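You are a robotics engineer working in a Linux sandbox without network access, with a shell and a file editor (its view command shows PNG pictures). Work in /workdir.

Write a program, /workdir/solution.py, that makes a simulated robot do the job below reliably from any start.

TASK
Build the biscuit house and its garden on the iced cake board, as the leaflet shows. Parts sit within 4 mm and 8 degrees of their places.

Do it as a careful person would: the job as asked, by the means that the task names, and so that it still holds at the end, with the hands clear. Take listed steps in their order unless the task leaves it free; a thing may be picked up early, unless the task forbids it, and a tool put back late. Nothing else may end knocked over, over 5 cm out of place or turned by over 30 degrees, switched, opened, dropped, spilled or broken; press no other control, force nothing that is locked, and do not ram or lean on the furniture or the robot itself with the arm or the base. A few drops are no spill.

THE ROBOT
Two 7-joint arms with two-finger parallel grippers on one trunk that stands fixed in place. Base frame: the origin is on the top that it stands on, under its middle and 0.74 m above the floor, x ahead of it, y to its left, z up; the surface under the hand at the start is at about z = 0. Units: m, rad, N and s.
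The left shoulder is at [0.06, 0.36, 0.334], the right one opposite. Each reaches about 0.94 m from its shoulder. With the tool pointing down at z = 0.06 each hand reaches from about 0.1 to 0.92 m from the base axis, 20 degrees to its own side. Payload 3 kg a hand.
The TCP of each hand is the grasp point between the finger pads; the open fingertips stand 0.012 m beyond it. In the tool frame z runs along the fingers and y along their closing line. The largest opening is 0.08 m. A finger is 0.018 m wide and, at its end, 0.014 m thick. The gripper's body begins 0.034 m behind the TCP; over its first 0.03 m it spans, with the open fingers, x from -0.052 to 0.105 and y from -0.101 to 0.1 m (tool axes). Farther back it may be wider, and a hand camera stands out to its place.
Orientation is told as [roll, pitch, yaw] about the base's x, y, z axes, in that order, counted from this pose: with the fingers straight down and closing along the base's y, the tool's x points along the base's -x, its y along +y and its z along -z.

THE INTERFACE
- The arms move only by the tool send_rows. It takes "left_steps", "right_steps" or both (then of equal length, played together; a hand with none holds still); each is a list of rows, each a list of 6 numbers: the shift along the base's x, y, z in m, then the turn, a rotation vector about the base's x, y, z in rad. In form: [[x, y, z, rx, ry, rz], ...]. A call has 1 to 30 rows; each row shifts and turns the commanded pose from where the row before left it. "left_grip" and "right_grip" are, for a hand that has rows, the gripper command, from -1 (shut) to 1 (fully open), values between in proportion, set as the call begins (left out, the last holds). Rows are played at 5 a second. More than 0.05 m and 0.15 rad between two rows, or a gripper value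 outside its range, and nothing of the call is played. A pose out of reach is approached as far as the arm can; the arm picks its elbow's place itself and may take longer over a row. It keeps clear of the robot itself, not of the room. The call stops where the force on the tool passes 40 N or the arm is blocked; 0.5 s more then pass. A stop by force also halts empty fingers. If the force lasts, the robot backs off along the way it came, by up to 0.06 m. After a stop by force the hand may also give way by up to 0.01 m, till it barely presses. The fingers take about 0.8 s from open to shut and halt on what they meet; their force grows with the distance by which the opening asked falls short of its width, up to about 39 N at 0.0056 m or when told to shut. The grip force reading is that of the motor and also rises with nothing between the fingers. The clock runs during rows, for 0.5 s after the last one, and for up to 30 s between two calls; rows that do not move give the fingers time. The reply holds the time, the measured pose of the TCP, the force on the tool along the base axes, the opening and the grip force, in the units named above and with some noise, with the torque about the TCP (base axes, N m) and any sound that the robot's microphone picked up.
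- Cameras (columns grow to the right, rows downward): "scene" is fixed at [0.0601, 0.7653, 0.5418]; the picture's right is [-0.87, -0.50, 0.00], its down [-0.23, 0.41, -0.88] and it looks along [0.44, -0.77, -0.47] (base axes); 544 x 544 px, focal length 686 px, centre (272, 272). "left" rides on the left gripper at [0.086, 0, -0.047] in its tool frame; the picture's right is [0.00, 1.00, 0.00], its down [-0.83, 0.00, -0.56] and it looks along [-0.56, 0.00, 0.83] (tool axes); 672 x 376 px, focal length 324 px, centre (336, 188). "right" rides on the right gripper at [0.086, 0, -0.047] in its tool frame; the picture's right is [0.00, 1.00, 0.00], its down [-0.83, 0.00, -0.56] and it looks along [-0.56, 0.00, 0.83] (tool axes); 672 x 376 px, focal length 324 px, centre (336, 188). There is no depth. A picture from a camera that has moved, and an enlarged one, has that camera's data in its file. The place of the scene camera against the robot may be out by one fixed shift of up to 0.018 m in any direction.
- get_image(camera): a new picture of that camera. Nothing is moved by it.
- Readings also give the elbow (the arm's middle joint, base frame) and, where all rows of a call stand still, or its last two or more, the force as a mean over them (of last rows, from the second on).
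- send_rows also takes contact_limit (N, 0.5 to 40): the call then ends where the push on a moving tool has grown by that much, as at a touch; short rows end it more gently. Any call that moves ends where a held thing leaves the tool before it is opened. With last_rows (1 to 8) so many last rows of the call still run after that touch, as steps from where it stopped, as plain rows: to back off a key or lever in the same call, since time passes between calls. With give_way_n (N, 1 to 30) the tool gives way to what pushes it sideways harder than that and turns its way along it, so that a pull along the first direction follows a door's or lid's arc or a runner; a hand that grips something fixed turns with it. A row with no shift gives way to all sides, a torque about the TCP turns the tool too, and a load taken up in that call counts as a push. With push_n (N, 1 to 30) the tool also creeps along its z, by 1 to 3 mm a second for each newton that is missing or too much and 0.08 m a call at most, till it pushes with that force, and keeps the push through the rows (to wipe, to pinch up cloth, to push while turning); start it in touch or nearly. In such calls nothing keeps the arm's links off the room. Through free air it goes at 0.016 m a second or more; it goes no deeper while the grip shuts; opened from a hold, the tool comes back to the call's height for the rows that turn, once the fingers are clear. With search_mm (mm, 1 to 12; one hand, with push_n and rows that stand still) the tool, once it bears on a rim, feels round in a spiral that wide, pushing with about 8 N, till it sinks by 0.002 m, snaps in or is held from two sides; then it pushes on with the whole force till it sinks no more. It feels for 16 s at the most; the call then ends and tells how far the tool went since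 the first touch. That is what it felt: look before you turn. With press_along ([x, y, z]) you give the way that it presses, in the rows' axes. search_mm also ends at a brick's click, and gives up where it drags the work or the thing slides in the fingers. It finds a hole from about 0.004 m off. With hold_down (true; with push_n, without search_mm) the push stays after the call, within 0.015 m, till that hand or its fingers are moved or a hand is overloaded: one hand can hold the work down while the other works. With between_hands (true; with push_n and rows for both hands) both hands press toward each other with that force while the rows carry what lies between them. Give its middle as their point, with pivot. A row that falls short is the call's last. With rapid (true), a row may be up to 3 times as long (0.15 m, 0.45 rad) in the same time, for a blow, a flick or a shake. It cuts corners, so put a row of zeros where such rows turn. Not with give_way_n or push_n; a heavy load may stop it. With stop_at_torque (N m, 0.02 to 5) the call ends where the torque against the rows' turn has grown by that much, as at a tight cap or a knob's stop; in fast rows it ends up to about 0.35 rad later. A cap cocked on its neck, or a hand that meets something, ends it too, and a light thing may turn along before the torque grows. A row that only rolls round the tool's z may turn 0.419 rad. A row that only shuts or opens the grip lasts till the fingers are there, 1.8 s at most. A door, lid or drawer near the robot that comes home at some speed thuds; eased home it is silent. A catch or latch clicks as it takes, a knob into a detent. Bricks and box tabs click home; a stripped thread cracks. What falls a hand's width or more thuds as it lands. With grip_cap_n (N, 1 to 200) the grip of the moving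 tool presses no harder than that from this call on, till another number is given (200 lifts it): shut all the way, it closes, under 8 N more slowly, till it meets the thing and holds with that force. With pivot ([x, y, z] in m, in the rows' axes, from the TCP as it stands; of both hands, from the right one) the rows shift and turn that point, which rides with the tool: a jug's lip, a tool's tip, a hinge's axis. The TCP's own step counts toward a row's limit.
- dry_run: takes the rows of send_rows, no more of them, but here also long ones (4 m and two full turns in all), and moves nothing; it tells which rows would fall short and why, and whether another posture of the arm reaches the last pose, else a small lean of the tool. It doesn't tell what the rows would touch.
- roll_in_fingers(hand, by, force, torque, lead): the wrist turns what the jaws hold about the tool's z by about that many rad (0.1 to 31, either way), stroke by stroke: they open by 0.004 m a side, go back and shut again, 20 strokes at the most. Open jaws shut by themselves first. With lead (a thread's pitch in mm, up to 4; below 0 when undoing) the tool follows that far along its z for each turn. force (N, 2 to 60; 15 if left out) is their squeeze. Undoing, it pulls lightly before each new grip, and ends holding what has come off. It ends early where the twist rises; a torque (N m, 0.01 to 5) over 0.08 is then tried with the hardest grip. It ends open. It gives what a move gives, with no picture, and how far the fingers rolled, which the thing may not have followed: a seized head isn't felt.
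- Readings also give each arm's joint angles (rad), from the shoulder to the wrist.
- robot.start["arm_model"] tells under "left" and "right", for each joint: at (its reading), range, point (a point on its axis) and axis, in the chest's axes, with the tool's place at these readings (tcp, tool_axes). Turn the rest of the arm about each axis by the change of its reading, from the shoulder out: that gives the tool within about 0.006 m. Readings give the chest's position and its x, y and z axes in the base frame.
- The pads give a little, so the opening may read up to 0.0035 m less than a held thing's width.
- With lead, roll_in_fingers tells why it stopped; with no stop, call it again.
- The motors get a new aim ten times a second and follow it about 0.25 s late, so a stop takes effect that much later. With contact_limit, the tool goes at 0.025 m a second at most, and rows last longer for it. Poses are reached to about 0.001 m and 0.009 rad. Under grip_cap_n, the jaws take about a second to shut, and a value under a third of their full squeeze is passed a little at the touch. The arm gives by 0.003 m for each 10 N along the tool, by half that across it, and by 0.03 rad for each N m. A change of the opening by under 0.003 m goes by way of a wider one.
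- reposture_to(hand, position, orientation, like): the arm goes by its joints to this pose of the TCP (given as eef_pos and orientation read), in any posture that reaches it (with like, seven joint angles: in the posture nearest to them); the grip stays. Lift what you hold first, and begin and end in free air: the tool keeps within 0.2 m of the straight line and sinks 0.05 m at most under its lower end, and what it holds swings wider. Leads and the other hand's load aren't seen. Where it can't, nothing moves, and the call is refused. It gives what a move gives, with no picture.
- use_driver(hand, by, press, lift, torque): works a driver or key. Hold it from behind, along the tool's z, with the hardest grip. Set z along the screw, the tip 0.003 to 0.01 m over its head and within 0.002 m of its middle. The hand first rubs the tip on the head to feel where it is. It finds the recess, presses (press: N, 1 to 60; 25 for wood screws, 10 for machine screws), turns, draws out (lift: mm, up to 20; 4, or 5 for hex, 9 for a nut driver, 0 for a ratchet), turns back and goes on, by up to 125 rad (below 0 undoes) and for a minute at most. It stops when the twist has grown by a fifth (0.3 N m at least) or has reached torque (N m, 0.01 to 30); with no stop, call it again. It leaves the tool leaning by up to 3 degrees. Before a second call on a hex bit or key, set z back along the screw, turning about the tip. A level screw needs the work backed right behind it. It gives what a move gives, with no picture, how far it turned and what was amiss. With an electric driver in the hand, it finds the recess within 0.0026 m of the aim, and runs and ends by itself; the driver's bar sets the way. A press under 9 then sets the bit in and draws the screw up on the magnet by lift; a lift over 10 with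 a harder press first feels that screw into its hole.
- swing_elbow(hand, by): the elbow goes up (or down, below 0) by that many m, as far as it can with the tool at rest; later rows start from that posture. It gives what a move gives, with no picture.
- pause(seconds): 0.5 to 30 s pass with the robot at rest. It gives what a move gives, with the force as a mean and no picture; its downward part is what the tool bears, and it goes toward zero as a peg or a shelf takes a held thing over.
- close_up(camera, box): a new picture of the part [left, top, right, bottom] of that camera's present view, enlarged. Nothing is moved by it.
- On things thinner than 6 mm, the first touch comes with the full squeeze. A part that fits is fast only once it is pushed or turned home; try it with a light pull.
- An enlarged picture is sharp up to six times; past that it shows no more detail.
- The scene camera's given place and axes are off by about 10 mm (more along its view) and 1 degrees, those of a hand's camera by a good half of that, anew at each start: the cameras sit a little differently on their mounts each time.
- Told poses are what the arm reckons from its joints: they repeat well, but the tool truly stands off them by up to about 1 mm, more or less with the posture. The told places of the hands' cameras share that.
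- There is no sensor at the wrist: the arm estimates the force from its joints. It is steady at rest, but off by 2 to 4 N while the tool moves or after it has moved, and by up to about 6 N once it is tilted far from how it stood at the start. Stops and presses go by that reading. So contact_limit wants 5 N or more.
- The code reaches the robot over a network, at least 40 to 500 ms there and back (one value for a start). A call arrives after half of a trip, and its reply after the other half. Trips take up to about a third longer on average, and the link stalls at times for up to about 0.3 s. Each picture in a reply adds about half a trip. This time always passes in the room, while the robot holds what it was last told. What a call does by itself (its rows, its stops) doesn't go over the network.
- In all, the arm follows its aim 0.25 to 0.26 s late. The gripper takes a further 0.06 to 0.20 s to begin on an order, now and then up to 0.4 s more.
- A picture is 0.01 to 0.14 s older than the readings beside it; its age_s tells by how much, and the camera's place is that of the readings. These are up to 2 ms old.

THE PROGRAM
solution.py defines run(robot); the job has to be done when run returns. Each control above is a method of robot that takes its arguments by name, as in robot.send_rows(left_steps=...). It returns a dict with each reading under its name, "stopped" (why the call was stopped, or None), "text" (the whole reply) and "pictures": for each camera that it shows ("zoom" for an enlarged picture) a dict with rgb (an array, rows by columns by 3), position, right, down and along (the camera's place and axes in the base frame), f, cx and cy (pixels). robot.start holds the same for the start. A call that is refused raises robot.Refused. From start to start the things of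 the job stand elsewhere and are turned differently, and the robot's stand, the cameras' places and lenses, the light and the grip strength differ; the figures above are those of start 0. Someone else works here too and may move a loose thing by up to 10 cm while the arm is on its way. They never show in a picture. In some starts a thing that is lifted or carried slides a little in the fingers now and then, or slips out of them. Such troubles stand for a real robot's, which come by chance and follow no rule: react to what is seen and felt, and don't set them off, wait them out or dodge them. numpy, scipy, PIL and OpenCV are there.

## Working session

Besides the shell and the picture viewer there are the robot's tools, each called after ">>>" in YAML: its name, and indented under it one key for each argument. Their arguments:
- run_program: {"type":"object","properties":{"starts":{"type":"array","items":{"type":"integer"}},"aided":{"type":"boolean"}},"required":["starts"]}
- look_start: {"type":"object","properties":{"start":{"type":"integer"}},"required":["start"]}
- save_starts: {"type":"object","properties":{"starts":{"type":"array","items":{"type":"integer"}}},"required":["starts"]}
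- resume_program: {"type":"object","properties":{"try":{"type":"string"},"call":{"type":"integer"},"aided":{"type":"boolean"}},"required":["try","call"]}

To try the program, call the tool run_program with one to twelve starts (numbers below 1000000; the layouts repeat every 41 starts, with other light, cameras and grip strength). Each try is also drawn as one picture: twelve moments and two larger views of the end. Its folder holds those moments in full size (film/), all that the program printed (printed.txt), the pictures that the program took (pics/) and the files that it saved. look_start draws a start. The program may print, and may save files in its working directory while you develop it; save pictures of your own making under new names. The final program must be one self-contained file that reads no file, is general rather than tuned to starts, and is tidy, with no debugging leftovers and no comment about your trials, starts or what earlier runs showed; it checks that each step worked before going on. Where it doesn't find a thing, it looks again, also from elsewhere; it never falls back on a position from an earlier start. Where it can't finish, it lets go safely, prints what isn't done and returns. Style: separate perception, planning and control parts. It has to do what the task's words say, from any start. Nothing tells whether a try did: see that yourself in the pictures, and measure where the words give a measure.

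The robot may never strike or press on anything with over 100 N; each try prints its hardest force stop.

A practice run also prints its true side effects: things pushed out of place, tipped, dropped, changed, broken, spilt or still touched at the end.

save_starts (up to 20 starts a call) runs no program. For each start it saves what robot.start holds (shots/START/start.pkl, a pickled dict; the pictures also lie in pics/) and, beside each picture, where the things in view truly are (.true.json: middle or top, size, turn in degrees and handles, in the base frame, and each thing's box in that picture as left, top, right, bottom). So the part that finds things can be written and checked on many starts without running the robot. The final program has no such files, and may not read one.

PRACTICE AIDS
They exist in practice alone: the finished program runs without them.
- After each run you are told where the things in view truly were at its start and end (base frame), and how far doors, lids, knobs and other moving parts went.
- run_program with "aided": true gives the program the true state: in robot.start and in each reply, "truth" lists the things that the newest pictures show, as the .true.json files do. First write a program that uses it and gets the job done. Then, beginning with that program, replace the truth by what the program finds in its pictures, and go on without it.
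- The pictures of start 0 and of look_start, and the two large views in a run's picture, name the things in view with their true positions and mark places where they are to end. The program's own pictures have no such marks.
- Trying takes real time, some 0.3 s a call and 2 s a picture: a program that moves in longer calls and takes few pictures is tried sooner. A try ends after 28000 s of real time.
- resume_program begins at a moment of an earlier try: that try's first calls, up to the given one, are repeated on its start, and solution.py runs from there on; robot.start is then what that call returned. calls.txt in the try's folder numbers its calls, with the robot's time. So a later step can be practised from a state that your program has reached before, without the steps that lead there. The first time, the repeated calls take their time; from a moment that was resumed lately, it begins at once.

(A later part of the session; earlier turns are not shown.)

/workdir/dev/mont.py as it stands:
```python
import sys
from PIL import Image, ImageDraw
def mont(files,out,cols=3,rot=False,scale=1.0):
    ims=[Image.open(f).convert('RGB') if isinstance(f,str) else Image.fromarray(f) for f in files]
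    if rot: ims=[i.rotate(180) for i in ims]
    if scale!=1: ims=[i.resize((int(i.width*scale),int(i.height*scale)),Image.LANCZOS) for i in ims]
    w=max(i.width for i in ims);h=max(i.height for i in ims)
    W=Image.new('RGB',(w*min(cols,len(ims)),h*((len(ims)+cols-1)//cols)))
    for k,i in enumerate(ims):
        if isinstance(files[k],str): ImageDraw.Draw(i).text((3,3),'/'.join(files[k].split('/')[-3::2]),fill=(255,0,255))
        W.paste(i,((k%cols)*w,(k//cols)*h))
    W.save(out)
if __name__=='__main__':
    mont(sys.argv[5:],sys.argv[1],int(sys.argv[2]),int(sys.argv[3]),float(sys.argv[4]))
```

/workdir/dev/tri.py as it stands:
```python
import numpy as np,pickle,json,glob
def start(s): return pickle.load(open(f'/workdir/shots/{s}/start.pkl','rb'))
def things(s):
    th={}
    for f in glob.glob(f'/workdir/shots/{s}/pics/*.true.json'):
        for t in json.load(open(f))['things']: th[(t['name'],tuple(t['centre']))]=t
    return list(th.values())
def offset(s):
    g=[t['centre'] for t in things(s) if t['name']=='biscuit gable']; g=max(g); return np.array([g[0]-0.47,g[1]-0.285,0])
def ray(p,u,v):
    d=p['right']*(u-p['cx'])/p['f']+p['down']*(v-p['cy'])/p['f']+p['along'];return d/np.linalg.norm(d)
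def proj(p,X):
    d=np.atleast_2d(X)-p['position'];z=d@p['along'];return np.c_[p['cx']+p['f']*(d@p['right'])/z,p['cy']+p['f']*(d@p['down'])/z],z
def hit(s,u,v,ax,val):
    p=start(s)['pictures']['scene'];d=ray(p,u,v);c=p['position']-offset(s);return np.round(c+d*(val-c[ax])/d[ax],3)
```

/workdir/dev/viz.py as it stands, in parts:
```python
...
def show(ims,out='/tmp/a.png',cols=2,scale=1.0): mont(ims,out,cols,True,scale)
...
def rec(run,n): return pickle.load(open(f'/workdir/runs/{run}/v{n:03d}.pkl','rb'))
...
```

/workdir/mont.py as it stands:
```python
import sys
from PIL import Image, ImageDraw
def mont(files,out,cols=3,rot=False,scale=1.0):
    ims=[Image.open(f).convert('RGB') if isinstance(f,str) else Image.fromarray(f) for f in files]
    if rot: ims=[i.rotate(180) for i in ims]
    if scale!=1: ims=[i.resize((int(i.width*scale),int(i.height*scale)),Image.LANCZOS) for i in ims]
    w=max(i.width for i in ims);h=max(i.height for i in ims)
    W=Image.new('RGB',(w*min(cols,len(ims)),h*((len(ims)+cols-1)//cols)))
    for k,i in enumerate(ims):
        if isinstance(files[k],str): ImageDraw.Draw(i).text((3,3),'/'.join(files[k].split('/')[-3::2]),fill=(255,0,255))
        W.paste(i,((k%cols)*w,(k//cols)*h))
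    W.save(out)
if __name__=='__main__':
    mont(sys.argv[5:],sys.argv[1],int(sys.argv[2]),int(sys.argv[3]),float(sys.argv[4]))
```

View /tmp/a.png

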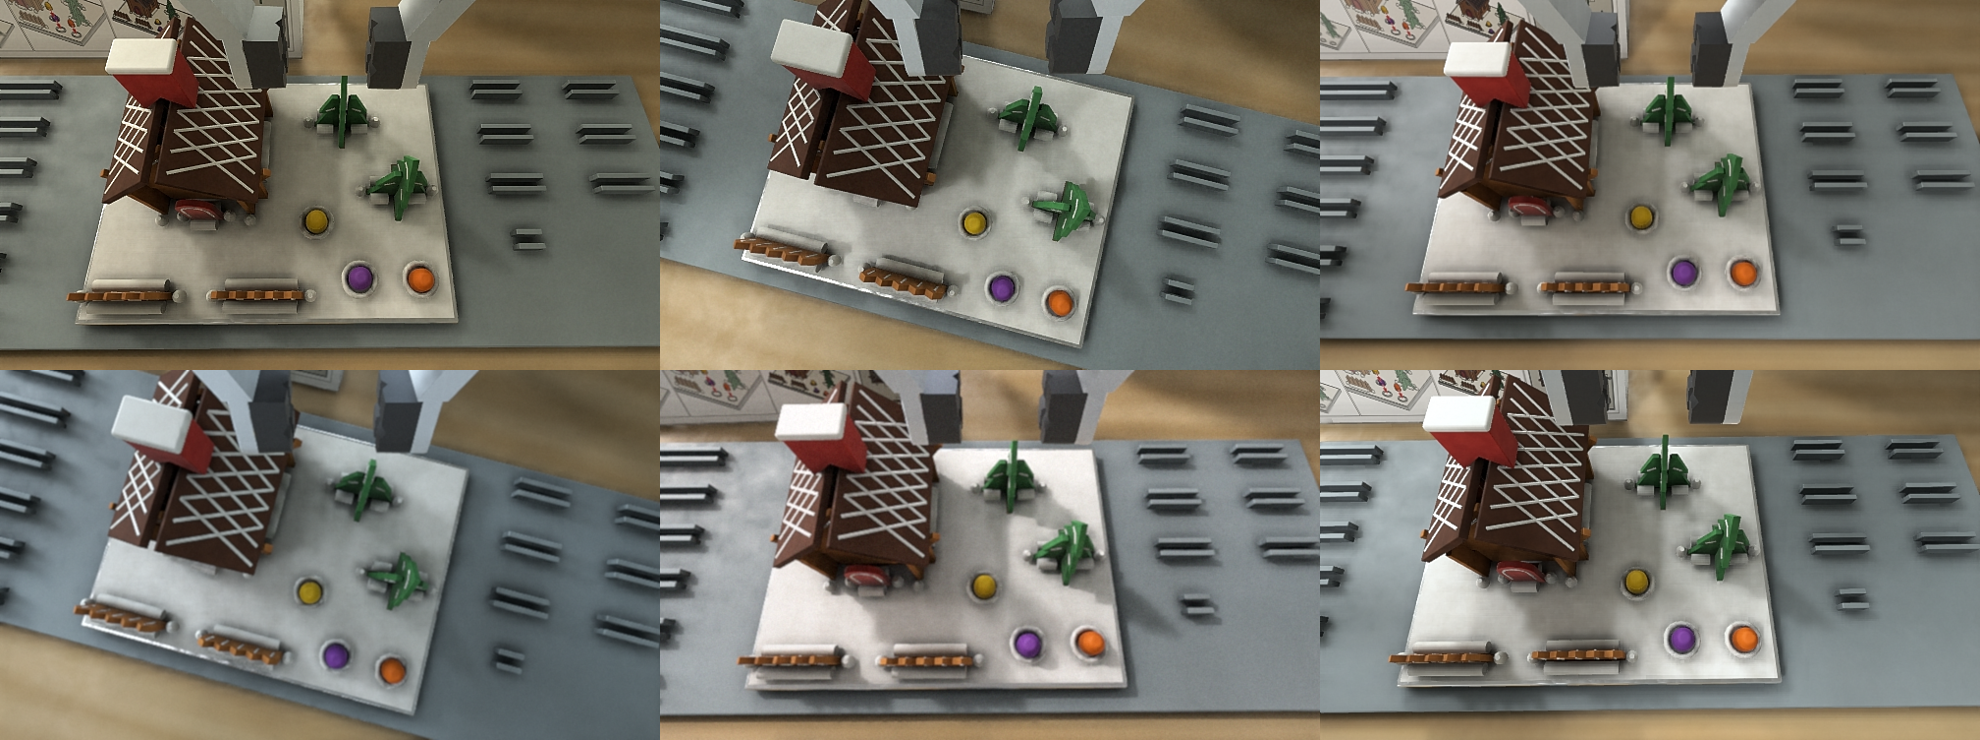

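```bash
cd /workdir; cat src/40_plan.py
```

```text
# ======================================================================================
# Planning
# ======================================================================================
# An option is a generator: it yields its costs, the quickly reckoned ones first, and returns its
# result, or None once it turns out not to work. Only the cheapest option is ever worked on.

HEADWAY = 0.25  # taken off an option's cost for each hard test that it passes, which shortens the search
PATIENCE = 400  # s of reckoning for one choice
HAND_GAP, ARM_GAP = 0.6 * MM, 4 * MM  # the least room that a plan leaves round the hand and the arm at work
GAPE = 16 * MM  # by how much the fingers are wider than a part as they come
EASE = 7 * MM  # and as they leave
APART = 0.12  # how far the hands go straight to and from a part that passes between them
MEETING = np.array([0.36, 0, 0.33])  # where they meet
AS_IT_IS = (np.eye(4),)
SIDESTEPS = [0.07 * Z, 0.16 * Z] + [0.11 * way + rise * Z for way in (X, -X, Y, -Y) for rise in (0, 0.07)]
SPANS = (0.75, 1, 1.3, 1.7, 2.2)  # how far a camera may be from a thing, as a share of the distance wished for


def cheapest(options):
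    """The option that is the cheapest of several."""
    heap, spent = [(0, number, option) for number, option in enumerate(options)], 0
    while heap:
        cost, number, option = heapq.heappop(heap)
        if cost > spent:
            yield cost - spent
            spent = cost
        try:
            heapq.heappush(heap, (cost + next(option), number, option))
        except StopIteration as end:
            if end.value is not None:
                yield cost - spent
                return end.value


def choose(options):
    """The result of the cheapest option that works, or None if none is found in good time."""
    best, deadline = cheapest(options), time.process_time() + PATIENCE
    while time.process_time() < deadline:
        try:
            next(best)
        except StopIteration as end:
            return end.value
    return None


def anyhow(goal):
    return True


@dataclass
class Grip:
    tool: np.ndarray  # in the part's frame
    width: float
    cost: float = 0
    sweep: float = 0  # how far one finger pushes the part along before the other meets it


@dataclass
class Stance:
    """A tool pose at a part, the straight ways to and from it, and the arm's postures before, at and after it."""
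    tool: np.ndarray
    opening: float
    way_in: np.ndarray
    way_out: np.ndarray
    postures: np.ndarray
    goal: np.ndarray = None  # the part's pose once the fingers have shut on it, or let go of it


@dataclass
class Transfer:
    hand: str
    part: Part
    grip: Grip
    taking: Stance
    place: Part = None  # without one, the part is to be put aside
    suits: callable = anyhow  # in a pose for which this holds


def pinching(pads, closing, along):
    """The tool's pose from the middle of its pads and the directions of its fingers."""
    return pose(pads, np.column_stack([np.cross(closing, along), closing, along])) @ pose(-PAD)


@lru_cache(maxsize=None)
def grips(kind):
    """Every way to hold a kind of part, leaving out those that differ only by its symmetry."""
    result = []
    for pinch in kind.pinches:
        closing, point = pinch.closing, np.array(pinch.point) * MM
        for lean, side, short in itertools.product(range(0, 360, 15), (1, -1) if point[0] else (1,), pinch.shallow):
            along = turn(closing * lean * DEGREE) @ -(X if closing[2] else Z)
            tool = pinching(point - short * MM * along, side * closing, along)
            if Boxes(PALM + fingers(pinch.width * MM)[4:], tool).distance(kind.skin).min() > 0:
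                result.append(Grip(tool, pinch.width * MM, pinch.cost + 0.12 * short))
    return result


@lru_cache(maxsize=None)
def edge_pinches(kind):
    """The pinches across a plate's edges in which both pads meet it squarely, and about opposite each other."""
    rim, result = along_lines(*kind.solid.vertices[kind.solid.edges[:, :2].T], MM)[0] / MM, []
    for axes in turn(np.outer(range(0, 180, 15), Y * DEGREE)):
        along, _, across = (rim @ axes).T
        for line in np.linspace(across.min() + 3, across.max() - 3, round(np.ptp(across) / 6)):
            narrow, pad, wide = (np.abs(across - line) < half for half in (5, 8, 11))
            slope = max((side * along[wide]).max() - (side * along[narrow]).max() for side in (1, -1))
            low, high = along[pad].min(), along[pad].max()
            first, second = (across[pad & (np.abs(along - end) < 0.6)] for end in (low, high))
            skew = np.abs(first[:, None] - second).min() / (high - low)
            if 20 < high - low < 72 and slope < 2.5 and skew < 0.2:
                cost = abs(line - across.mean()) / 80 + slope / 3 + 4 * skew
                result.append(Pinch(axes @ ((low + high) / 2, 0, line), cost, axes @ X, round(high - low)))
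    return result


def edge_grips(part):
    """Ways to hold a fallen plate across its edges, with the fingertips more or less deep; deeper at a raised edge."""
    under = -Y * np.sign(part.pose[2, 1])
    ways = [(lean, depth) for lean in range(-75, 76, 15) for depth in ((6, 1.5, 0) if abs(lean) <= 30 else (9,))]
    for pinch, (lean, depth), side in itertools.product(edge_pinches(part.kind), ways, (1, -1)):
        slant = np.clip(part.pose[2, :3] @ pinch.closing, -10 / pinch.width, 10 / pinch.width)
        for levelling in (0, slant) if abs(slant) > 0.04 and depth < 6 else (0,):
            closing = unit(pinch.closing + levelling * under)
            along = turn(closing * lean * DEGREE) @ unit(under - levelling * pinch.closing)
            if angle(part.pose[:3, :3] @ along, -Z) < 45 * DEGREE:
                tool = pinching(pinch.point * MM, side * closing, along)
                tips = (Boxes(fingers(0)[:4], tool).corners() @ under).max() - abs(levelling) * (pinch.width / 2 + 14.5) * MM
                cost = pinch.cost + (2 + abs(lean) / 6) / (2 + depth) + 2 * abs(levelling)
                yield Grip(shifted(tool, (depth * MM - tips) * under), pinch.width * MM, cost)


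def all_grips(kind):
    return [replace(grip, tool=twin @ grip.tool) for grip in grips(kind) for twin in kind.twins]


def sharing(held, grip):
    """Option: for one hand to come and take a part with a grip, and for the one that held it to leave."""
    giver = Boxes(PALM + fingers(held.width) + fingers(held.width + EASE), held.tool)
    taker, room = Boxes(PALM + fingers(grip.width + GAPE), grip.tool).skin(7 * MM), 1
    for back, way in itertools.product(np.linspace(0, APART, 9), (-grip.tool[:3, 2], held.tool[:3, 2])):
        room = min(room, giver.distance(taker + back * way).min())
        if room < 6 * MM:
            return None
    yield 4 * max(0, 1 - room / 0.025) ** 2 - HEADWAY
    return grip


def snatches(part):
    """Ways to hold a round part as if it were a ball, with the fingers closing on the level."""
    for yaw, pitch, short, sweep in itertools.product(range(0, 360, 15), range(-30, 46, 15), (3, 7), (0, -25, 25)):
        axes = pointing(yaw, pitch)
        tool = inverse(part.pose) @ pose(part.middle - axes @ (PAD + short * MM * Z), axes)
        yield Grip(tool, part.kind.pinches[0].width * MM, 1 + 0.06 * short + 0.03 * abs(sweep), sweep * MM)


class Space:
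    """The free space of one arm, between the room, the parts and the balls of the other arm."""

    def __init__(self, world, arm, other_arm, without):
        """other_arm holds its balls as it stands, and then in the postures that it is about to take."""
        self.world, self.arm, self.in_sight = world, arm, other_arm[0]
        shoulder, rest = np.split(other_arm, [np.sum(arm.links == 0)], axis=1)
        self.other_arm = np.vstack([*shoulder, *(rest + (0, 0, 0, 0.02))])
        self.tree = cKDTree(world.cloud(*without))
        self.cloud = np.vstack([self.tree.data, apply(world.board, RIMS)])
        self.leniency = 0  # by how much the gaps may fall short

    def floor_room(self, tool, opening):
        """The least gaps between the hand and what lies under it, and the robot's stand."""
        skin, spare = hand_skin(opening)
        skin = apply(tool, skin)
        return self.world.supports.distance(skin).min(), (self.arm.stand_distance(skin) + spare).min()

    def hand_room(self, tool, opening):
        """The least gap round the hand, by its exact shape; below zero it may be less than told."""
        room = min(*self.floor_room(tool, opening), self.world.room(apply(tool, hand_skin(opening)[0])).min() - 4 * MM)
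        if room < 0:
            return room
        x, y, z = tool[:3, :3].T @ self.cloud.T - (tool[:3, 3] @ tool[:3, :3])[:, None]
        by_fingers = (np.abs(x) < 0.02) & (np.abs(y) < opening / 2 + 0.036) & (z < 0.02)
        by_palm = (np.abs(x - 0.03) < 0.095) & (np.abs(y) < 0.115) & (z < -0.022)
        return Boxes(PALM + fingers(opening), tool).distance(self.cloud[by_fingers | by_palm]).min(initial=min(room, 0.01))

    def ease(self, tool, opening):
        """More room for a hand that is nearly clear: a twist about the vertical and a change of grip, or None."""
        def changes(values):
            return about(apply(tool, PAD), values[0] * Z), about(PAD, values[1] * Y) @ pose(values[2] * X)

        def room(values):
            twist, change = changes(values)
            return min(self.hand_room(twist @ tool @ change, opening), 4 * MM)

        limits, values = np.array([7 * DEGREE, 8 * DEGREE, 3.5 * MM]), np.zeros(3)
        if not (-0.02 if self.floor_room(tool, opening)[1] < 0 else -3 * MM) < room(values) < 2.5 * MM:
            return None
        for share in (0.6, 0.4, 0.15):
            steps = np.array(list(itertools.product((0, -share, share), repeat=3))) * limits
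            values = max(np.clip(values + steps, -limits, limits), key=room)
        return changes(values)

    def gaps(self, postures, on_tool, at_work=False):
        """The moving balls' places in each posture and the gap round each. At work, hand_room tells the rest."""
        bulk = self.arm.balls(postures, on_tool)
        links = np.r_[self.arm.links, np.full(len(on_tool), 6)]
        centres, radii = bulk[:, links > 0, :3], bulk[:, links > 0, 3]

        def to_balls(others):
            return length(centres[:, :, None] - others[:, None, :, :3]) - others[:, None, :, 3]

        gaps = np.minimum(self.world.supports.distance(centres), self.arm.stand_distance(centres))
        low = centres[..., 2] - radii < self.tree.maxes[2] + 0.04
        gaps[low] = np.minimum(gaps[low], self.tree.query(centres[low], eps=0.03, distance_upper_bound=0.11)[0])
        if at_work:
            gaps[:, -len(on_tool):] = 1
        may_meet = links[links > 0, None] >= links[links < 2] + 4
        gaps = np.min([gaps, self.world.room(centres), to_balls(self.other_arm[None]).min(2),
                       to_balls(bulk[:, links < 2]).min(2, initial=1, where=may_meet)], 0) - radii
        for refused in self.arm.refused:
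            gaps = np.minimum(gaps, 0.1 * length(postures - refused)[:, None] - 0.015)
        return centres, gaps

    def stance(self, tool, widths, way_in, way_out):
        """Option: to come to a tool pose and to leave it, with the fingers open by widths on the two ways."""
        tilt = angle(tool[:3, 2], -Z)
        if tilt > 95 * DEGREE:
            return None
        yield tilt ** 2 + sum(np.abs(tool - other).max() < 0.2 and length((tool - other)[:, 3]) < 0.01
                              for other in self.world.tried)
        room, on_the_way = 1, [(shifted(tool, share * way), width) for share in (0.15, 0.4, 0.7, 1)
                               for width, way in zip(widths, (way_in, way_out))]
        for passed, width in [(tool, width) for width in np.linspace(max(widths), min(widths), 4)] + on_the_way:
            room = min(room, self.hand_room(passed, width))
            if room < HAND_GAP - self.leniency:
                return None
        yield 2 * max(0, 1 - room / (4.5 * MM)) ** 2 + 3 * (room < HAND_GAP) - HEADWAY
        postures = self.arm.postures(tool)[:8]
        for hope in (-0.06, -0.025, -0.008, np.inf):  # how near to a free posture it must come for the search to go on
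            if not len(postures):
                break
            (entries, enters), (exits, leaves) = (self.arm.approach(postures, shifted(tool, way)) for way in (way_in, way_out))
            passed = np.vstack([entries, postures, exits])
            room = self.gaps(passed, PALM_BALLS, at_work=True)[1].min(1).reshape(3, -1).min(0)
            room = np.where(enters & leaves, room, np.minimum(room, 0) - 0.02)
            costs = self.arm.strain(passed).reshape(3, -1).max(0) + np.maximum(0, 1 - room / 0.03) ** 2
            costs[room < ARM_GAP - self.leniency] = np.inf
            if costs.min() < np.inf:
                yield costs.min() - HEADWAY
                return Stance(tool, max(widths), way_in, way_out, passed[costs.argmin()::len(postures)])
            if room.max() < hope:
                break
            yield 0.5
            postures = self.arm.variants(postures[room.argmax()], tool)

    def taking(self, part, grip, twins=None):
        """Option: to take a part from where it is, with a grip or one that is the same by its symmetry."""
        lift = part.pose[:3, 2] * (max(part.kind.sinks, 25) + 35) * MM if part.stands else 0.04 * Z
        span = grip.width + 2 * abs(grip.sweep)

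        def coming(tool, gape, from_above):
            yield 0.6 * (gape < GAPE) + 1.5 * from_above
            if not from_above or angle(tool[:3, 2], -Z) > 25 * DEGREE:
                widths = min(span + gape, WIDEST), grip.width
                return (yield from self.stance(tool, widths, lift if from_above else -0.065 * tool[:3, 2], lift))

        def option(twin, eased):
            yield 0.5 * eased
            swept = Part(part.kind, part.pose @ pose(grip.sweep * (twin @ grip.tool)[:3, 1]))
            if grip.sweep and self.world.floor(swept.points).max() > self.world.floor(part.middle):
                return None
            tool = swept.pose @ twin @ grip.tool
            if changes := self.ease(tool, span + GAPE) if eased else 2 * AS_IT_IS:
                twist, change = changes
                stance = yield from cheapest(coming(twist @ tool @ change, gape, from_above)
                                             for gape in (GAPE, EASE) for from_above in (False, True))
                return stance and replace(stance, goal=twist @ swept.pose)

        return cheapest(option(twin, eased) for twin in twins or part.kind.twins for eased in {False, not part.stands})

    def setting(self, kind, grip, goal, twins=None):
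        """Option: to set a held part down in a goal pose or in one that looks the same, or to let it go just above."""
        def option(twin, short):
            yield short
            tool = shifted(goal @ twin @ grip.tool, short * MM * Z)
            widths = grip.width, min(grip.width + EASE, WIDEST)
            stance = yield from self.stance(tool, widths, (kind.sinks + 45) * MM * Z, -0.07 * tool[:3, 2])
            return stance and replace(stance, goal=goal @ twin)

        return cheapest(option(twin, short) for twin in twins or kind.twins for short in (0, 2, 4))

    def transfer(self, part, grip, place):
        """Option: to take a part and set it down in its place with one grip."""
        tilt = max(min(angle((frame @ twin @ grip.tool)[:3, 2], -Z) for twin in part.kind.twins)
                   for frame in (part.pose, place.pose))
        if tilt > 95 * DEGREE:
            return None
        yield grip.cost + 0.5 * tilt ** 2
        if (yield from self.setting(part.kind, grip, place.pose)):
            taking = yield from self.taking(part, grip)
            return taking and Transfer(self.arm.hand, part, grip, taking, place)

    @cached_property
    def free_spots(self):
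        """Level spots with nothing near, spread over the work area from its middle outward."""
        grid = apply(self.world.board, np.insert(np.mgrid[-0.24:0.14:0.01, -0.4:0.5:0.01].reshape(2, -1).T, 2, 0, 1))
        grid[:, 2] = self.world.floor(grid)
        level = np.all([self.world.floor(grid + 0.022 * way) == grid[:, 2] for way in (X + Y, X - Y, Y - X, -X - Y)], 0)
        grid = grid[level & (self.tree.query(grid)[0] > 0.04)]
        spots = []
        for point in sorted(grid, key=lambda point: length(point - self.world.board[:3, 3])):
            if all(length(point - other) > 0.09 for other in spots):
                spots.append(point)
        return spots

    def laying(self, kind, grip, suits, most_tilt=np.pi):
        """Option: to put a held part on a free spot in a pose that suits, as nearly upright as can be."""
        def on_spot(point, yaw, pitch):
            axes = pointing(yaw, pitch) @ grip.tool[:3, :3].T
            goal = pose(point - axes @ kind.solid.middle * (1, 1, 0) - (kind.skin @ axes[2]).min() * Z, axes)
            points = apply(goal, kind.probes)
            room = min(self.tree.query(points)[0].min(), self.world.room(points).min(), self.arm.stand_distance(points).min())
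            if room > 0.012 and (self.world.floor(points) == point[2]).all() and suits(goal):
                return (yield from self.setting(kind, grip, goal, AS_IT_IS))

        def leaning(pitch):
            yield 6 * tilts[pitch]
            spots = self.free_spots[:20 if kind.is_plate else 8]
            return (yield from cheapest(on_spot(point, yaw, pitch) for point in spots for yaw in range(0, 360, 45)))

        tilts = {pitch: angle(pointing(0, pitch) @ grip.tool[2, :3], Z) for pitch in range(-60, 61, 15)}
        return cheapest(leaning(pitch) for pitch in tilts if tilts[pitch] <= most_tilt)

    def aside(self, kind, grip, suits):
        """Option: to put a held part aside in a pose that suits; a plate goes into an empty slot, or else on its foot."""
        def in_slot(slot):
            yield slot.kind is not kind
            points = apply(slot.pose, kind.probes[kind.probes[:, 2] > 20 * MM])
            if self.tree.query(points)[0].min() > 8 * MM:
                stance = yield from self.setting(kind, grip, slot.pose)
                return stance if stance and suits(slot.pose) else None

        def on_its_foot():
            yield 4
            return (yield from self.laying(kind, grip, suits, 5 * DEGREE))

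        if kind.is_plate:
            return cheapest([*map(in_slot, self.world.slots), on_its_foot()])
        return self.laying(kind, grip, suits)

    def regrip(self, part, grip, suits, twins=None):
        """Option: to take a part and put it aside in a pose that suits."""
        yield grip.cost + 2 * angle(grip.tool[:3, 2], -Z)
        taking = yield from self.taking(part, grip, twins)
        if taking and (yield from self.aside(part.kind, grip, suits)):
            return Transfer(self.arm.hand, part, grip, taking, suits=suits)

    def viewpoint(self, posture, points, wish, distance):
        """Option: a posture from which the camera sees points; wish gives the cost of each direction of view."""
        blockers = np.vstack([self.in_sight, balls(self.tree.data, 0.7 * GRAIN)])
        blockers = blockers[cKDTree(points).query(blockers[:, :3], distance_upper_bound=0.02)[0] > 0.012]
        on_tool = np.vstack([PALM_BALLS, finger_balls(WIDEST), finger_balls(0.02)])

        def option(bearing, dip, span):
            axes = pointing(bearing, dip - angle(CAMERA[:3, 2], -X) / DEGREE)
            direction = axes @ CAMERA[:3, 2]
            yield wish(direction) + abs(np.log(span))
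            eye = points.mean(0) - span * distance * direction
            tool = pose(eye - axes @ CAMERA[:3, 3], axes)
            yield 3 * hidden(eye, points, blockers).mean() + 12 * np.mean(self.world.room(np.linspace(eye, points[:8], 12)) < 0)
            found = self.arm.postures(tool)[:8]
            found = found[self.gaps(found, on_tool)[1].min(1) > 0.025] if len(found) else found
            if len(found):
                costs = 0.5 * self.arm.strain(found) + 0.03 * np.abs(found - posture).max(1)
                yield costs.min() - HEADWAY
                return (self.arm.hand, found[costs.argmin()]) if self.route(posture, found[costs.argmin()], on_tool, 2) else None

        return cheapest(itertools.starmap(option, itertools.product(range(0, 360, 15), range(10, 86, 15), SPANS)))

    def route(self, start, end, on_tool, effort=4):
        """Postures that lead from start to end with the joints turning evenly between them, or None.

        With more effort it tries more detours and narrower gaps.
        """
        places, gaps = self.gaps(np.array([start, end]), on_tool)

        def free(postures, margin):
            centres, room = self.gaps(postures, on_tool)
            near_ends = gaps - 2 * MM + 0.3 * np.maximum(0, length(centres[:, None] - places) - 0.05)
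            return (room > np.minimum(margin, near_ends.min(1))).all(1)

        def passable(first, second, margin):
            way = np.linspace(first, second, 2 + int(np.abs(second - first) @ (30, 30, 20, 25, 12, 14, 6)))
            return free(way[len(way) // 8::len(way) // 4 + 1], margin).all() and free(way, margin).all()

        stops = [start, end, PARKED]
        for posture, by in itertools.product((start, end), SIDESTEPS):
            stops.append(self.arm.approach(posture[None], shifted(self.arm.tool(posture), by), margin=0.15)[0][0])
        stops = np.array(stops)
        for margin, extra in ((0.03, 0), (0.022, 30), (0.014, 40), (0.008, 40))[:effort]:
            first, second = RANDOM.choice(stops, (2, 8 * extra + 1))
            between = first + RANDOM.random((len(first), 1)) * (second - first + 0.5 * RANDOM.normal(size=first.shape))
            between = np.clip(between, self.arm.range[0] + 0.15, self.arm.range[1] - 0.15)
            stops = np.vstack([stops, between[free(between, margin)][:extra]])
            heap, unreached = [(0, 0, [0])], set(np.flatnonzero(free(stops, margin)))
            while heap:
                _, cost, path = heapq.heappop(heap)
                if path[-1] not in unreached or len(path) > 1 and not passable(*stops[path[-2:]], margin):
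                    continue
                if path[-1] == 1:
                    return list(stops[path[1:]])
                unreached.remove(path[-1])
                for node in unreached:
                    further = cost + 0.3 + length(stops[node] - stops[path[-1]])
                    heapq.heappush(heap, (further + 1.5 * length(end - stops[node]), further, path + [node]))
        return None


def handover(giver, taker, part, held, place):
    """How to pass a held part to the other hand so that it can be set down: a Stance and a Transfer, or None."""
    def meeting(grip, turns):
        yield 0.1 * length(turns)
        first, second = held.tool[:3, 2], grip.tool[:3, 2]
        inward = unit(taker.arm.points[0] - giver.arm.points[0])
        upright = Rotation.align_vectors([-Z, inward], unit(np.array([first + second, first - second])))[0]
        axes = turn(turns) @ upright.as_matrix()
        frame = pose(MEETING - axes @ part.kind.solid.middle, axes)
        widths = held.width, min(held.width + EASE, WIDEST)
        giving = yield from giver.stance(frame @ held.tool, widths, 0 * Z, -APART * axes @ first)
        if giving:
            beside = Space(taker.world, taker.arm, giver.arm.balls(giving.postures, PALM_BALLS[:0]), [part])
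            taking = yield from beside.stance(frame @ grip.tool, (grip.width + GAPE, grip.width), -APART * axes @ second, 0 * Z)
            return taking and (giving, Transfer(taker.arm.hand, part, grip, replace(taking, goal=frame), place))

    def option(grip, direct):
        yield grip.cost + 3 * (not direct)
        setting = taker.setting(part.kind, grip, place.pose) if direct else taker.aside(part.kind, grip, anyhow)
        if (yield from sharing(held, grip)) and (yield from setting):
            turns = np.array(list(itertools.product((0, -25, 25), (0, -25, 25), (0, -35, 35, -70, 70)))) * DEGREE
            return choose(meeting(grip, one) for one in turns)

    return choose(option(grip, direct) for grip in all_grips(part.kind) for direct in {False, bool(place)})


def plan_transfer(spaces, place):
    """Choose a part, a hand and a grip that fill a place, or else that put the part where it is better taken from.

    spaces holds, for each part that may be used, the free spaces of both arms without it.
    """
    def direct(parts):
        return choose(space.transfer(stand_in, grip, place) for part, stand_in in parts
                      for space in spaces[part] for grip in grips(place.kind))

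    def is_better(part, verdicts, goal):
        tilt, key = angle(goal[:3, 2], Z), tuple(np.round(part.kind.middle(goal)[:2], 2))
        if not part.kind.is_plate and angle(part.pose[:3, 2], Z) > 50 * DEGREE:
            return tilt < angle(part.pose[:3, 2], Z) - 50 * DEGREE
        if tilt < 20 * DEGREE and key not in verdicts:
            verdicts[key] = direct([(part, Part(part.kind, goal))])
        return tilt < 20 * DEGREE and verdicts[key]

    def with_both_hands(part, grip, giver, taker):
        yield grip.cost
        taking = yield from giver.taking(part, grip, AS_IT_IS)
        if taking:
            held = replace(grip, tool=inverse(taking.goal) @ taking.tool)
            yield 0 if handover(giver, taker, part, held, place) else 1.5
            return Transfer(giver.arm.hand, part, grip, taking)

    suits = {part: partial(is_better, part, {}) for part in spaces}
    transfer = (direct(zip(spaces, spaces))
                or choose(space.regrip(part, grip, suits[part])
                          for part in spaces for space in spaces[part] for grip in grips(place.kind))
                or choose(with_both_hands(part, grip, *pair) for part in spaces if part.kind.is_plate
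                          for grip in (*edge_grips(part), *all_grips(part.kind))
                          for pair in itertools.permutations(spaces[part])))
    return transfer and replace(transfer, place=place)


def plan_removal(spaces, part, *others):
    """Choose a hand and a grip that take a part well away from where it is, and from others."""
    def is_away(goal):
        return all(length(part.kind.middle(goal) - one.middle) > 0.05 + part.kind.radius + one.kind.radius
                   for one in (part, *others))

    ways = [(grip, None) for grip in grips(part.kind)]
    if part.kind.is_round:
        ways += [(grip, AS_IT_IS) for grip in snatches(part)]
    return choose(space.regrip(part, grip, is_away, twins) for space in spaces for grip, twins in ways)


def crowding(part, place, other):
    """How likely it is that one part hinders the hand in bringing another to its place."""
    return other.skin[:, 2].max() - min(length(other.middle - one.middle) for one in [part] + [place] * (not other.stands))


def lies_over(upper, lower):
    """Whether one part or place is in the way of another that goes straight up or down."""
    near = cKDTree(lower.skin[:, :2]).query(upper.skin[:, :2], distance_upper_bound=3 * MM)[0] < np.inf
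    return (upper.skin[near, 2] > lower.skin[:, 2].min()).any()
```

```bash
cd /workdir; cat dev/why.py; cat lg.sh; ./lg.sh 029_start85 225 262 zzzz 170 | tail -30; ./lg.sh 029_start90 190 325 zzzz 170 | grep -i "stock\|SKIP\|DROP\|PRINT\|plan" | tail -20
```

```text
import sys,time; sys.path.insert(0,'/workdir/dev')
from mock import *
import collections
# why do stances fail?
def why(s,tool,widths,wi,wo):
    if angle(tool[:3,2],-Z)>95*DEGREE: return 'tilt'
    if s.hand_room(tool,max(widths))<.6e-3: return 'hand'
    if min(s.hand_room(shifted(tool,sh*w),wd) for sh in (.15,.4,.7,1) for wd,w in zip(widths,(wi,wo)))<.6e-3: return 'handway'
    P=s.arm.postures(tool)[:8]
    if not len(P): return 'ik'
    (en,a),(ex,b)=(s.arm.approach(P,shifted(tool,w)) for w in (wi,wo))
    if not (a&b).any(): return 'ikway'
    g=s.gaps(np.vstack([en,P,ex]),PALM_BALLS,True)[1]; room=g.min(1).reshape(3,-1).min(0)
    if not (a&b&(room>5e-3)).any(): return 'arm'
    return 'OK'
def report(n,kind,idx,pi=0):
    m=Mock(n); b=Builder(m); W=b.world=true_world(n); done=[]
    for pl in W.places[:idx]:
        ps=[p for p in W.parts if p.kind is pl.kind and p not in done]
        if ps: ps[0].pose=pl.pose; done.append(ps[0])
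    pl=W.places[idx]; p=[p for p in W.parts if p.kind is kind and p not in done][pi]; print(n,kind.name,fmt(p.pose))
    for h in HANDS:
        s=b.space(h,p); C=collections.Counter()
        for g in grips(kind):
            rank=['tilt','hand','handway','ik','ikway','arm','OK']
            t=max((why(s,T,(g.width+EASE,g.width),-.065*T[:3,2],Z*(max(kind.sinks,25)+35)*MM) for T in [p.pose@tw@g.tool for tw in kind.twins]),key=rank.index)
            u=max((why(s,T,(g.width,g.width+EASE),Z*(kind.sinks+45)*MM,-.07*T[:3,2]) for T in [shifted(pl.pose@tw@g.tool,.002*Z) for tw in kind.twins]),key=rank.index)
            if 'OK' in (t,u): print('  ',h,(g.tool[:3,3]*1e3).round(),g.tool[:3,2].round(2),'y',g.tool[:3,1].round(),t,u)
if __name__=='__main__':
    report(5,DOOR,4); report(5,CHIMNEY,7)
def blame(s,T,ways):
    P=s.arm.postures(T)[:8]
    if not len(P): return
    A=[s.arm.approach(P,shifted(T,w)) for w in ways]; ok=A[0][1]&A[1][1]
    if not ok.any(): return
    Q=np.stack([A[0][0],P,A[1][0]],1)[ok]; best=None
    for q in Q:
        c,gp=s.gaps(q,PALM_BALLS,True); i,j=np.unravel_index(gp.argmin(),gp.shape); pt=c[i,j]; d=length(s.other_arm[:,:3]-pt)-s.other_arm[:,3]
        o=dict(trunk=TRUNK.distance(pt[None])[0],other=d.min(),room=s.world.room(pt[None])[0],sup=s.world.supports.distance(pt[None])[0] if j<11 else 9,cloud=s.tree.query(pt)[0] if j<11 else 9)
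        k=min(o,key=o.get); r=(round(gp[i,j]*1e3),'stage %d ball %d %s %.0f(%d)'%(i,j,k,o[k]*1e3,d.argmin()),pt.round(2).tolist(),q[1].round(1).tolist())
        best=max(best or r,r)
    return best
def setup(n,kind,idx):
    b=Builder(Mock(n)); W=b.world=true_world(n); done=[]
    for pl in W.places[:idx]:
        ps=[p for p in W.parts if p.kind is pl.kind and p not in done]
        if ps: ps[0].pose=pl.pose; done.append(ps[0])
    return b,W,[p for p in W.parts if p.kind is kind and p not in done][0]
def real(run,view,n):
    import pickle
    d=pickle.load(open(f'/workdir/runs/{run}/v{view:03d}.pkl','rb')); b=Builder(Mock(n)); W=b.world=World(d['board']); K={k.name:k for k,_ in PLACES}
    W.parts=[Part(K[a],T) for a,T in d['parts']]
    return b,W
#!/bin/bash
# lg.sh RUN FROM TO [grep -v pattern]
awk -v a=$2 -v b=$3 '{ if (substr($1,1,1)=="[") n=substr($1,2)+0; if (n>=a && n<=b) print }' /workdir/runs/$1/log.txt | grep -v -E "${4:-XXXX}" | sed -E "s/ +/ /g; s/\[ /[/g; s/ [0-9]+s cpu[0-9]+( m[0-9]+)?\]/]/; s/'grip_cap_n'/cap/; s/'contact_limit'/lim/; s/\{'stopped': .stopped in (row [0-9]+) \((left|right) hand\): the force on the tool changed.*/TOUCH \1/; s/ \{\} / /" | cut -c1-${5:-200}
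[248] repost left [0.07 -0.17 0.42 2.75 -0.39 0.57 1.87] dq 0.04 [-0.8 0.7 -0.2] w 0.0 
[249] view 74 left f 572 eye [0.372 0.125 0.184] along [0.38 0.66 -0.65]
[249] fit_resting gable [478.1 269.6 10.5] [31.2 1.9 -90.7] sup 0.69 n 279 rough 0.41 doubt 0.74
[250] repost left [0.08 -0.26 0.23 2.79 0.26 0.61 -0.03] dq 0.03 [0.2 0.7 -0.4] w 0.0 
[251] repost left [0.12 -0.35 0.01 2.83 0.91 0.65 -1.92] dq 0.03 [-0.1 0.6 -0.7] w 0.0 
[252] repost left [-0. -0.1 -0.18 2.78 0.95 0.65 -2.32] dq 0.06 [-0.7 0.4 -0.9] w 0.0 
[253] view 75 left f 551 eye [0.402 0.467 0.135] along [0.24 -0.87 -0.43]
[253] fit_resting gable [473.8 268. 13.6] [30.1 -3. -92. ] sup 0.93 n 455 rough 0.25 doubt 0.75
[254] repost left [0.28 -0.06 -0.09 2.55 -0. 0.67 -2.94] dq 0.07 [-0.6 0.1 -0.1] w 0.0 
[255] view 76 left f 577 eye [0.58 0.274 0.23 ] along [-0.57 -0.01 -0.82]
[256] repost left [-0.04 -0.13 -0.15 2.79 0.93 0.67 -2.29] dq 0.09 [-0.5 0.8 -0.7] w 0.0 
[257] view 77 left f 543 eye [0.399 0.466 0.142] along [0.24 -0.87 -0.43]
[257] fit_resting gable [470.3 269.1 17.6] [29.9 0.8 -90.5] sup 1.00 n 397 rough 0.15 doubt 0.62
[257] SKIP gable
[257] !! advance no gable can be brought to its place
[257] PRINT At the gable: no gable can be brought to its place.
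[257] >> advance gable 1
[258] repost left [0.57 0.06 0.16 2.06 0.33 1.42 0.62] dq 0.11 [0.2 -0.1 -0.6] w 0.0 
[259] view 78 left f 324 eye [0.325 -0.005 0.373] along [0.08 0. -1. ]
[259] BOARD [-0.18 -0.13 -0.34] n 259 agree 0.98
[259] SKIP gable
[259] !! advance no gable can be brought to its place
[259] PRINT At the gable: no gable can be brought to its place.
[259] >> advance door 1
[260] repost left [0.57 0.06 0.16 2.06 0.33 1.42 0.62] dq 0.11 [0.2 0. -0.6] w 0.0 
[261] view 79 left f 324 eye [0.325 -0.005 0.373] along [0.08 0. -1. ]
[261] BOARD [-0.21 -0.08 -0.25] n 259 agree 1.00
[261] >> take left [305.8 -239.1 9.8] [-0.5 0.5 90.1] grip [0. 0. 36.] tool [-1. 0. 90.] q [0.9 0.7 0.3 1.8 -0.3 0.6 -3.3]
[262] rows left 4 [0. 0. 0. 0. 0. 0.] {cap: 15, 'left_grip': -0.45} -> [0.3752, -0.0037, 0.298] [0.0, 0.51, 0.0] F [0.2, 1.1, 0.1] w 0.0221 0.0 
[262] >> come_to left [305.5 -238.8 45.8] [-1. 0. 90.] goal [305.8 -239.1 9.8] [-0.5 0.5 90.1]
[194] DROP gable [472.9 275. 111.8] [-0.1 0.1 90. ]
[196] PRINT At the gable: it slipped out of the fingers.
[323] SKIP gable
[323] PRINT At the gable: no gable can be brought to its place.
```

```bash
cd /workdir; cat /tmp/s.py; grep -n "view" runs/029_start90/log.txt | awk -F'[][]' '{split($2,a," "); if (a[1]>=300 && a[1]<=324) print}' | cut -c1-120; ./lg.sh 029_start90 300 323 zzzz 150 | grep -i "fit\|SKIP" | tail -6;  ./lg.sh 029_start86 590 608 zzzz 150 | grep -i "fit\|SKIP\|view" | tail -8; ./lg.sh 029_start85 525 553 zzzz 150 | grep -i "fit\|SKIP\|view" | tail -8
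```

```text
import sys; sys.path.insert(0,'/workdir/dev')
from viz import *
run=sys.argv[1]; ns=eval(sys.argv[2]); cols=int(sys.argv[3]); sc=float(sys.argv[4])
show([cv2.imdecode(rec(run,n)['picture']['rgb'],1) for n in ns],cols=cols,scale=sc)
430:[300 675s cpu114 m326]   view 84 left f 754 eye [0.696 0.125 0.287] along [-0.87 -0.24 -0.43]
437:[306 690s cpu115 m326]   view 85 left f 919 eye [0.696 0.126 0.287] along [-0.87 -0.24 -0.43]
438:[307 690s cpu115 m326]   view 86 right f 403 eye [ 0.433 -0.029  0.223] along [ 0.01  0.55 -0.83]
444:[312 702s cpu115 m326]   view 87 left f 510 eye [0.433 0.279 0.098] along [ 0.01 -0.98 -0.18]
451:[318 711s cpu118 m326]   view 88 left f 1294 eye [0.228 0.261 0.472] along [ 0.41 -0.4  -0.82]
458:[323 719s cpu118 m326]   view 89 left f 324 eye [ 0.32  -0.006  0.377] along [ 0.08  0.   -1.  ]
[323] SKIP gable
[599] view 173 left f 324 eye [0.339 0.132 0.294] along [0.09 -0.33 -0.94]
[601] view 174 left f 324 eye [0.254 -0.055 0.294] along [0.34 -0. -0.94]
[603] view 175 left f 324 eye [0.354 -0.279 0.207] along [-0. 0.77 -0.64]
[603] >> review 
[605] view 176 left f 442 eye [0.111 0.074 0.208] along [0.24 -0.24 -0.94]
[607] view 177 left f 693 eye [0.306 -0.123 0.093] along [-0.64 0.64 -0.42]
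[607] fit_resting roof [130.1 18. 2.2] [89.9 0.1 87.6] sup 1.00 n 481 rough 0.03 doubt 0.57
[607] SKIP roof
[536] view 142 left f 641 eye [0.458 0.072 0.182] along [-0.49 -0.85 -0.18]
[541] view 143 left f 749 eye [0.458 0.072 0.182] along [-0.49 -0.85 -0.18]
[542] view 144 right f 549 eye [0.293 -0.123 0.205] along [0.43 0.01 -0.9 ]
[547] view 145 left f 324 eye [0.325 -0.006 0.373] along [0.08 0. -1. ]
[549] view 146 left f 743 eye [0.511 -0.254 0.18 ] along [-0.38 0.66 -0.65]
[552] view 147 left f 902 eye [0.277 -0.025 0.18 ] along [0.66 -0.38 -0.65]
[552] fit_resting tall tree half [398.3 -103.5 42.2] [102.1 -35.7 72.7] sup 0.99 n 214 rough 0.12 doubt 1.05
[552] SKIP tall tree half
```

```bash
cd /workdir; python - <<'E'
import sys; sys.path.insert(0,'/workdir/dev')
from viz import *
L=[('029_start85',76),('029_start85',77),('029_start90',87),('029_start90',89),('029_start86',176),('029_start86',177),('029_start85',146),('029_start85',147)]
show([cv2.resize(cv2.imdecode(rec(r,n)['picture']['rgb'],1),(672,376)) for r,n in L],cols=3,scale=.9)
E
```

```text
(no output)
```

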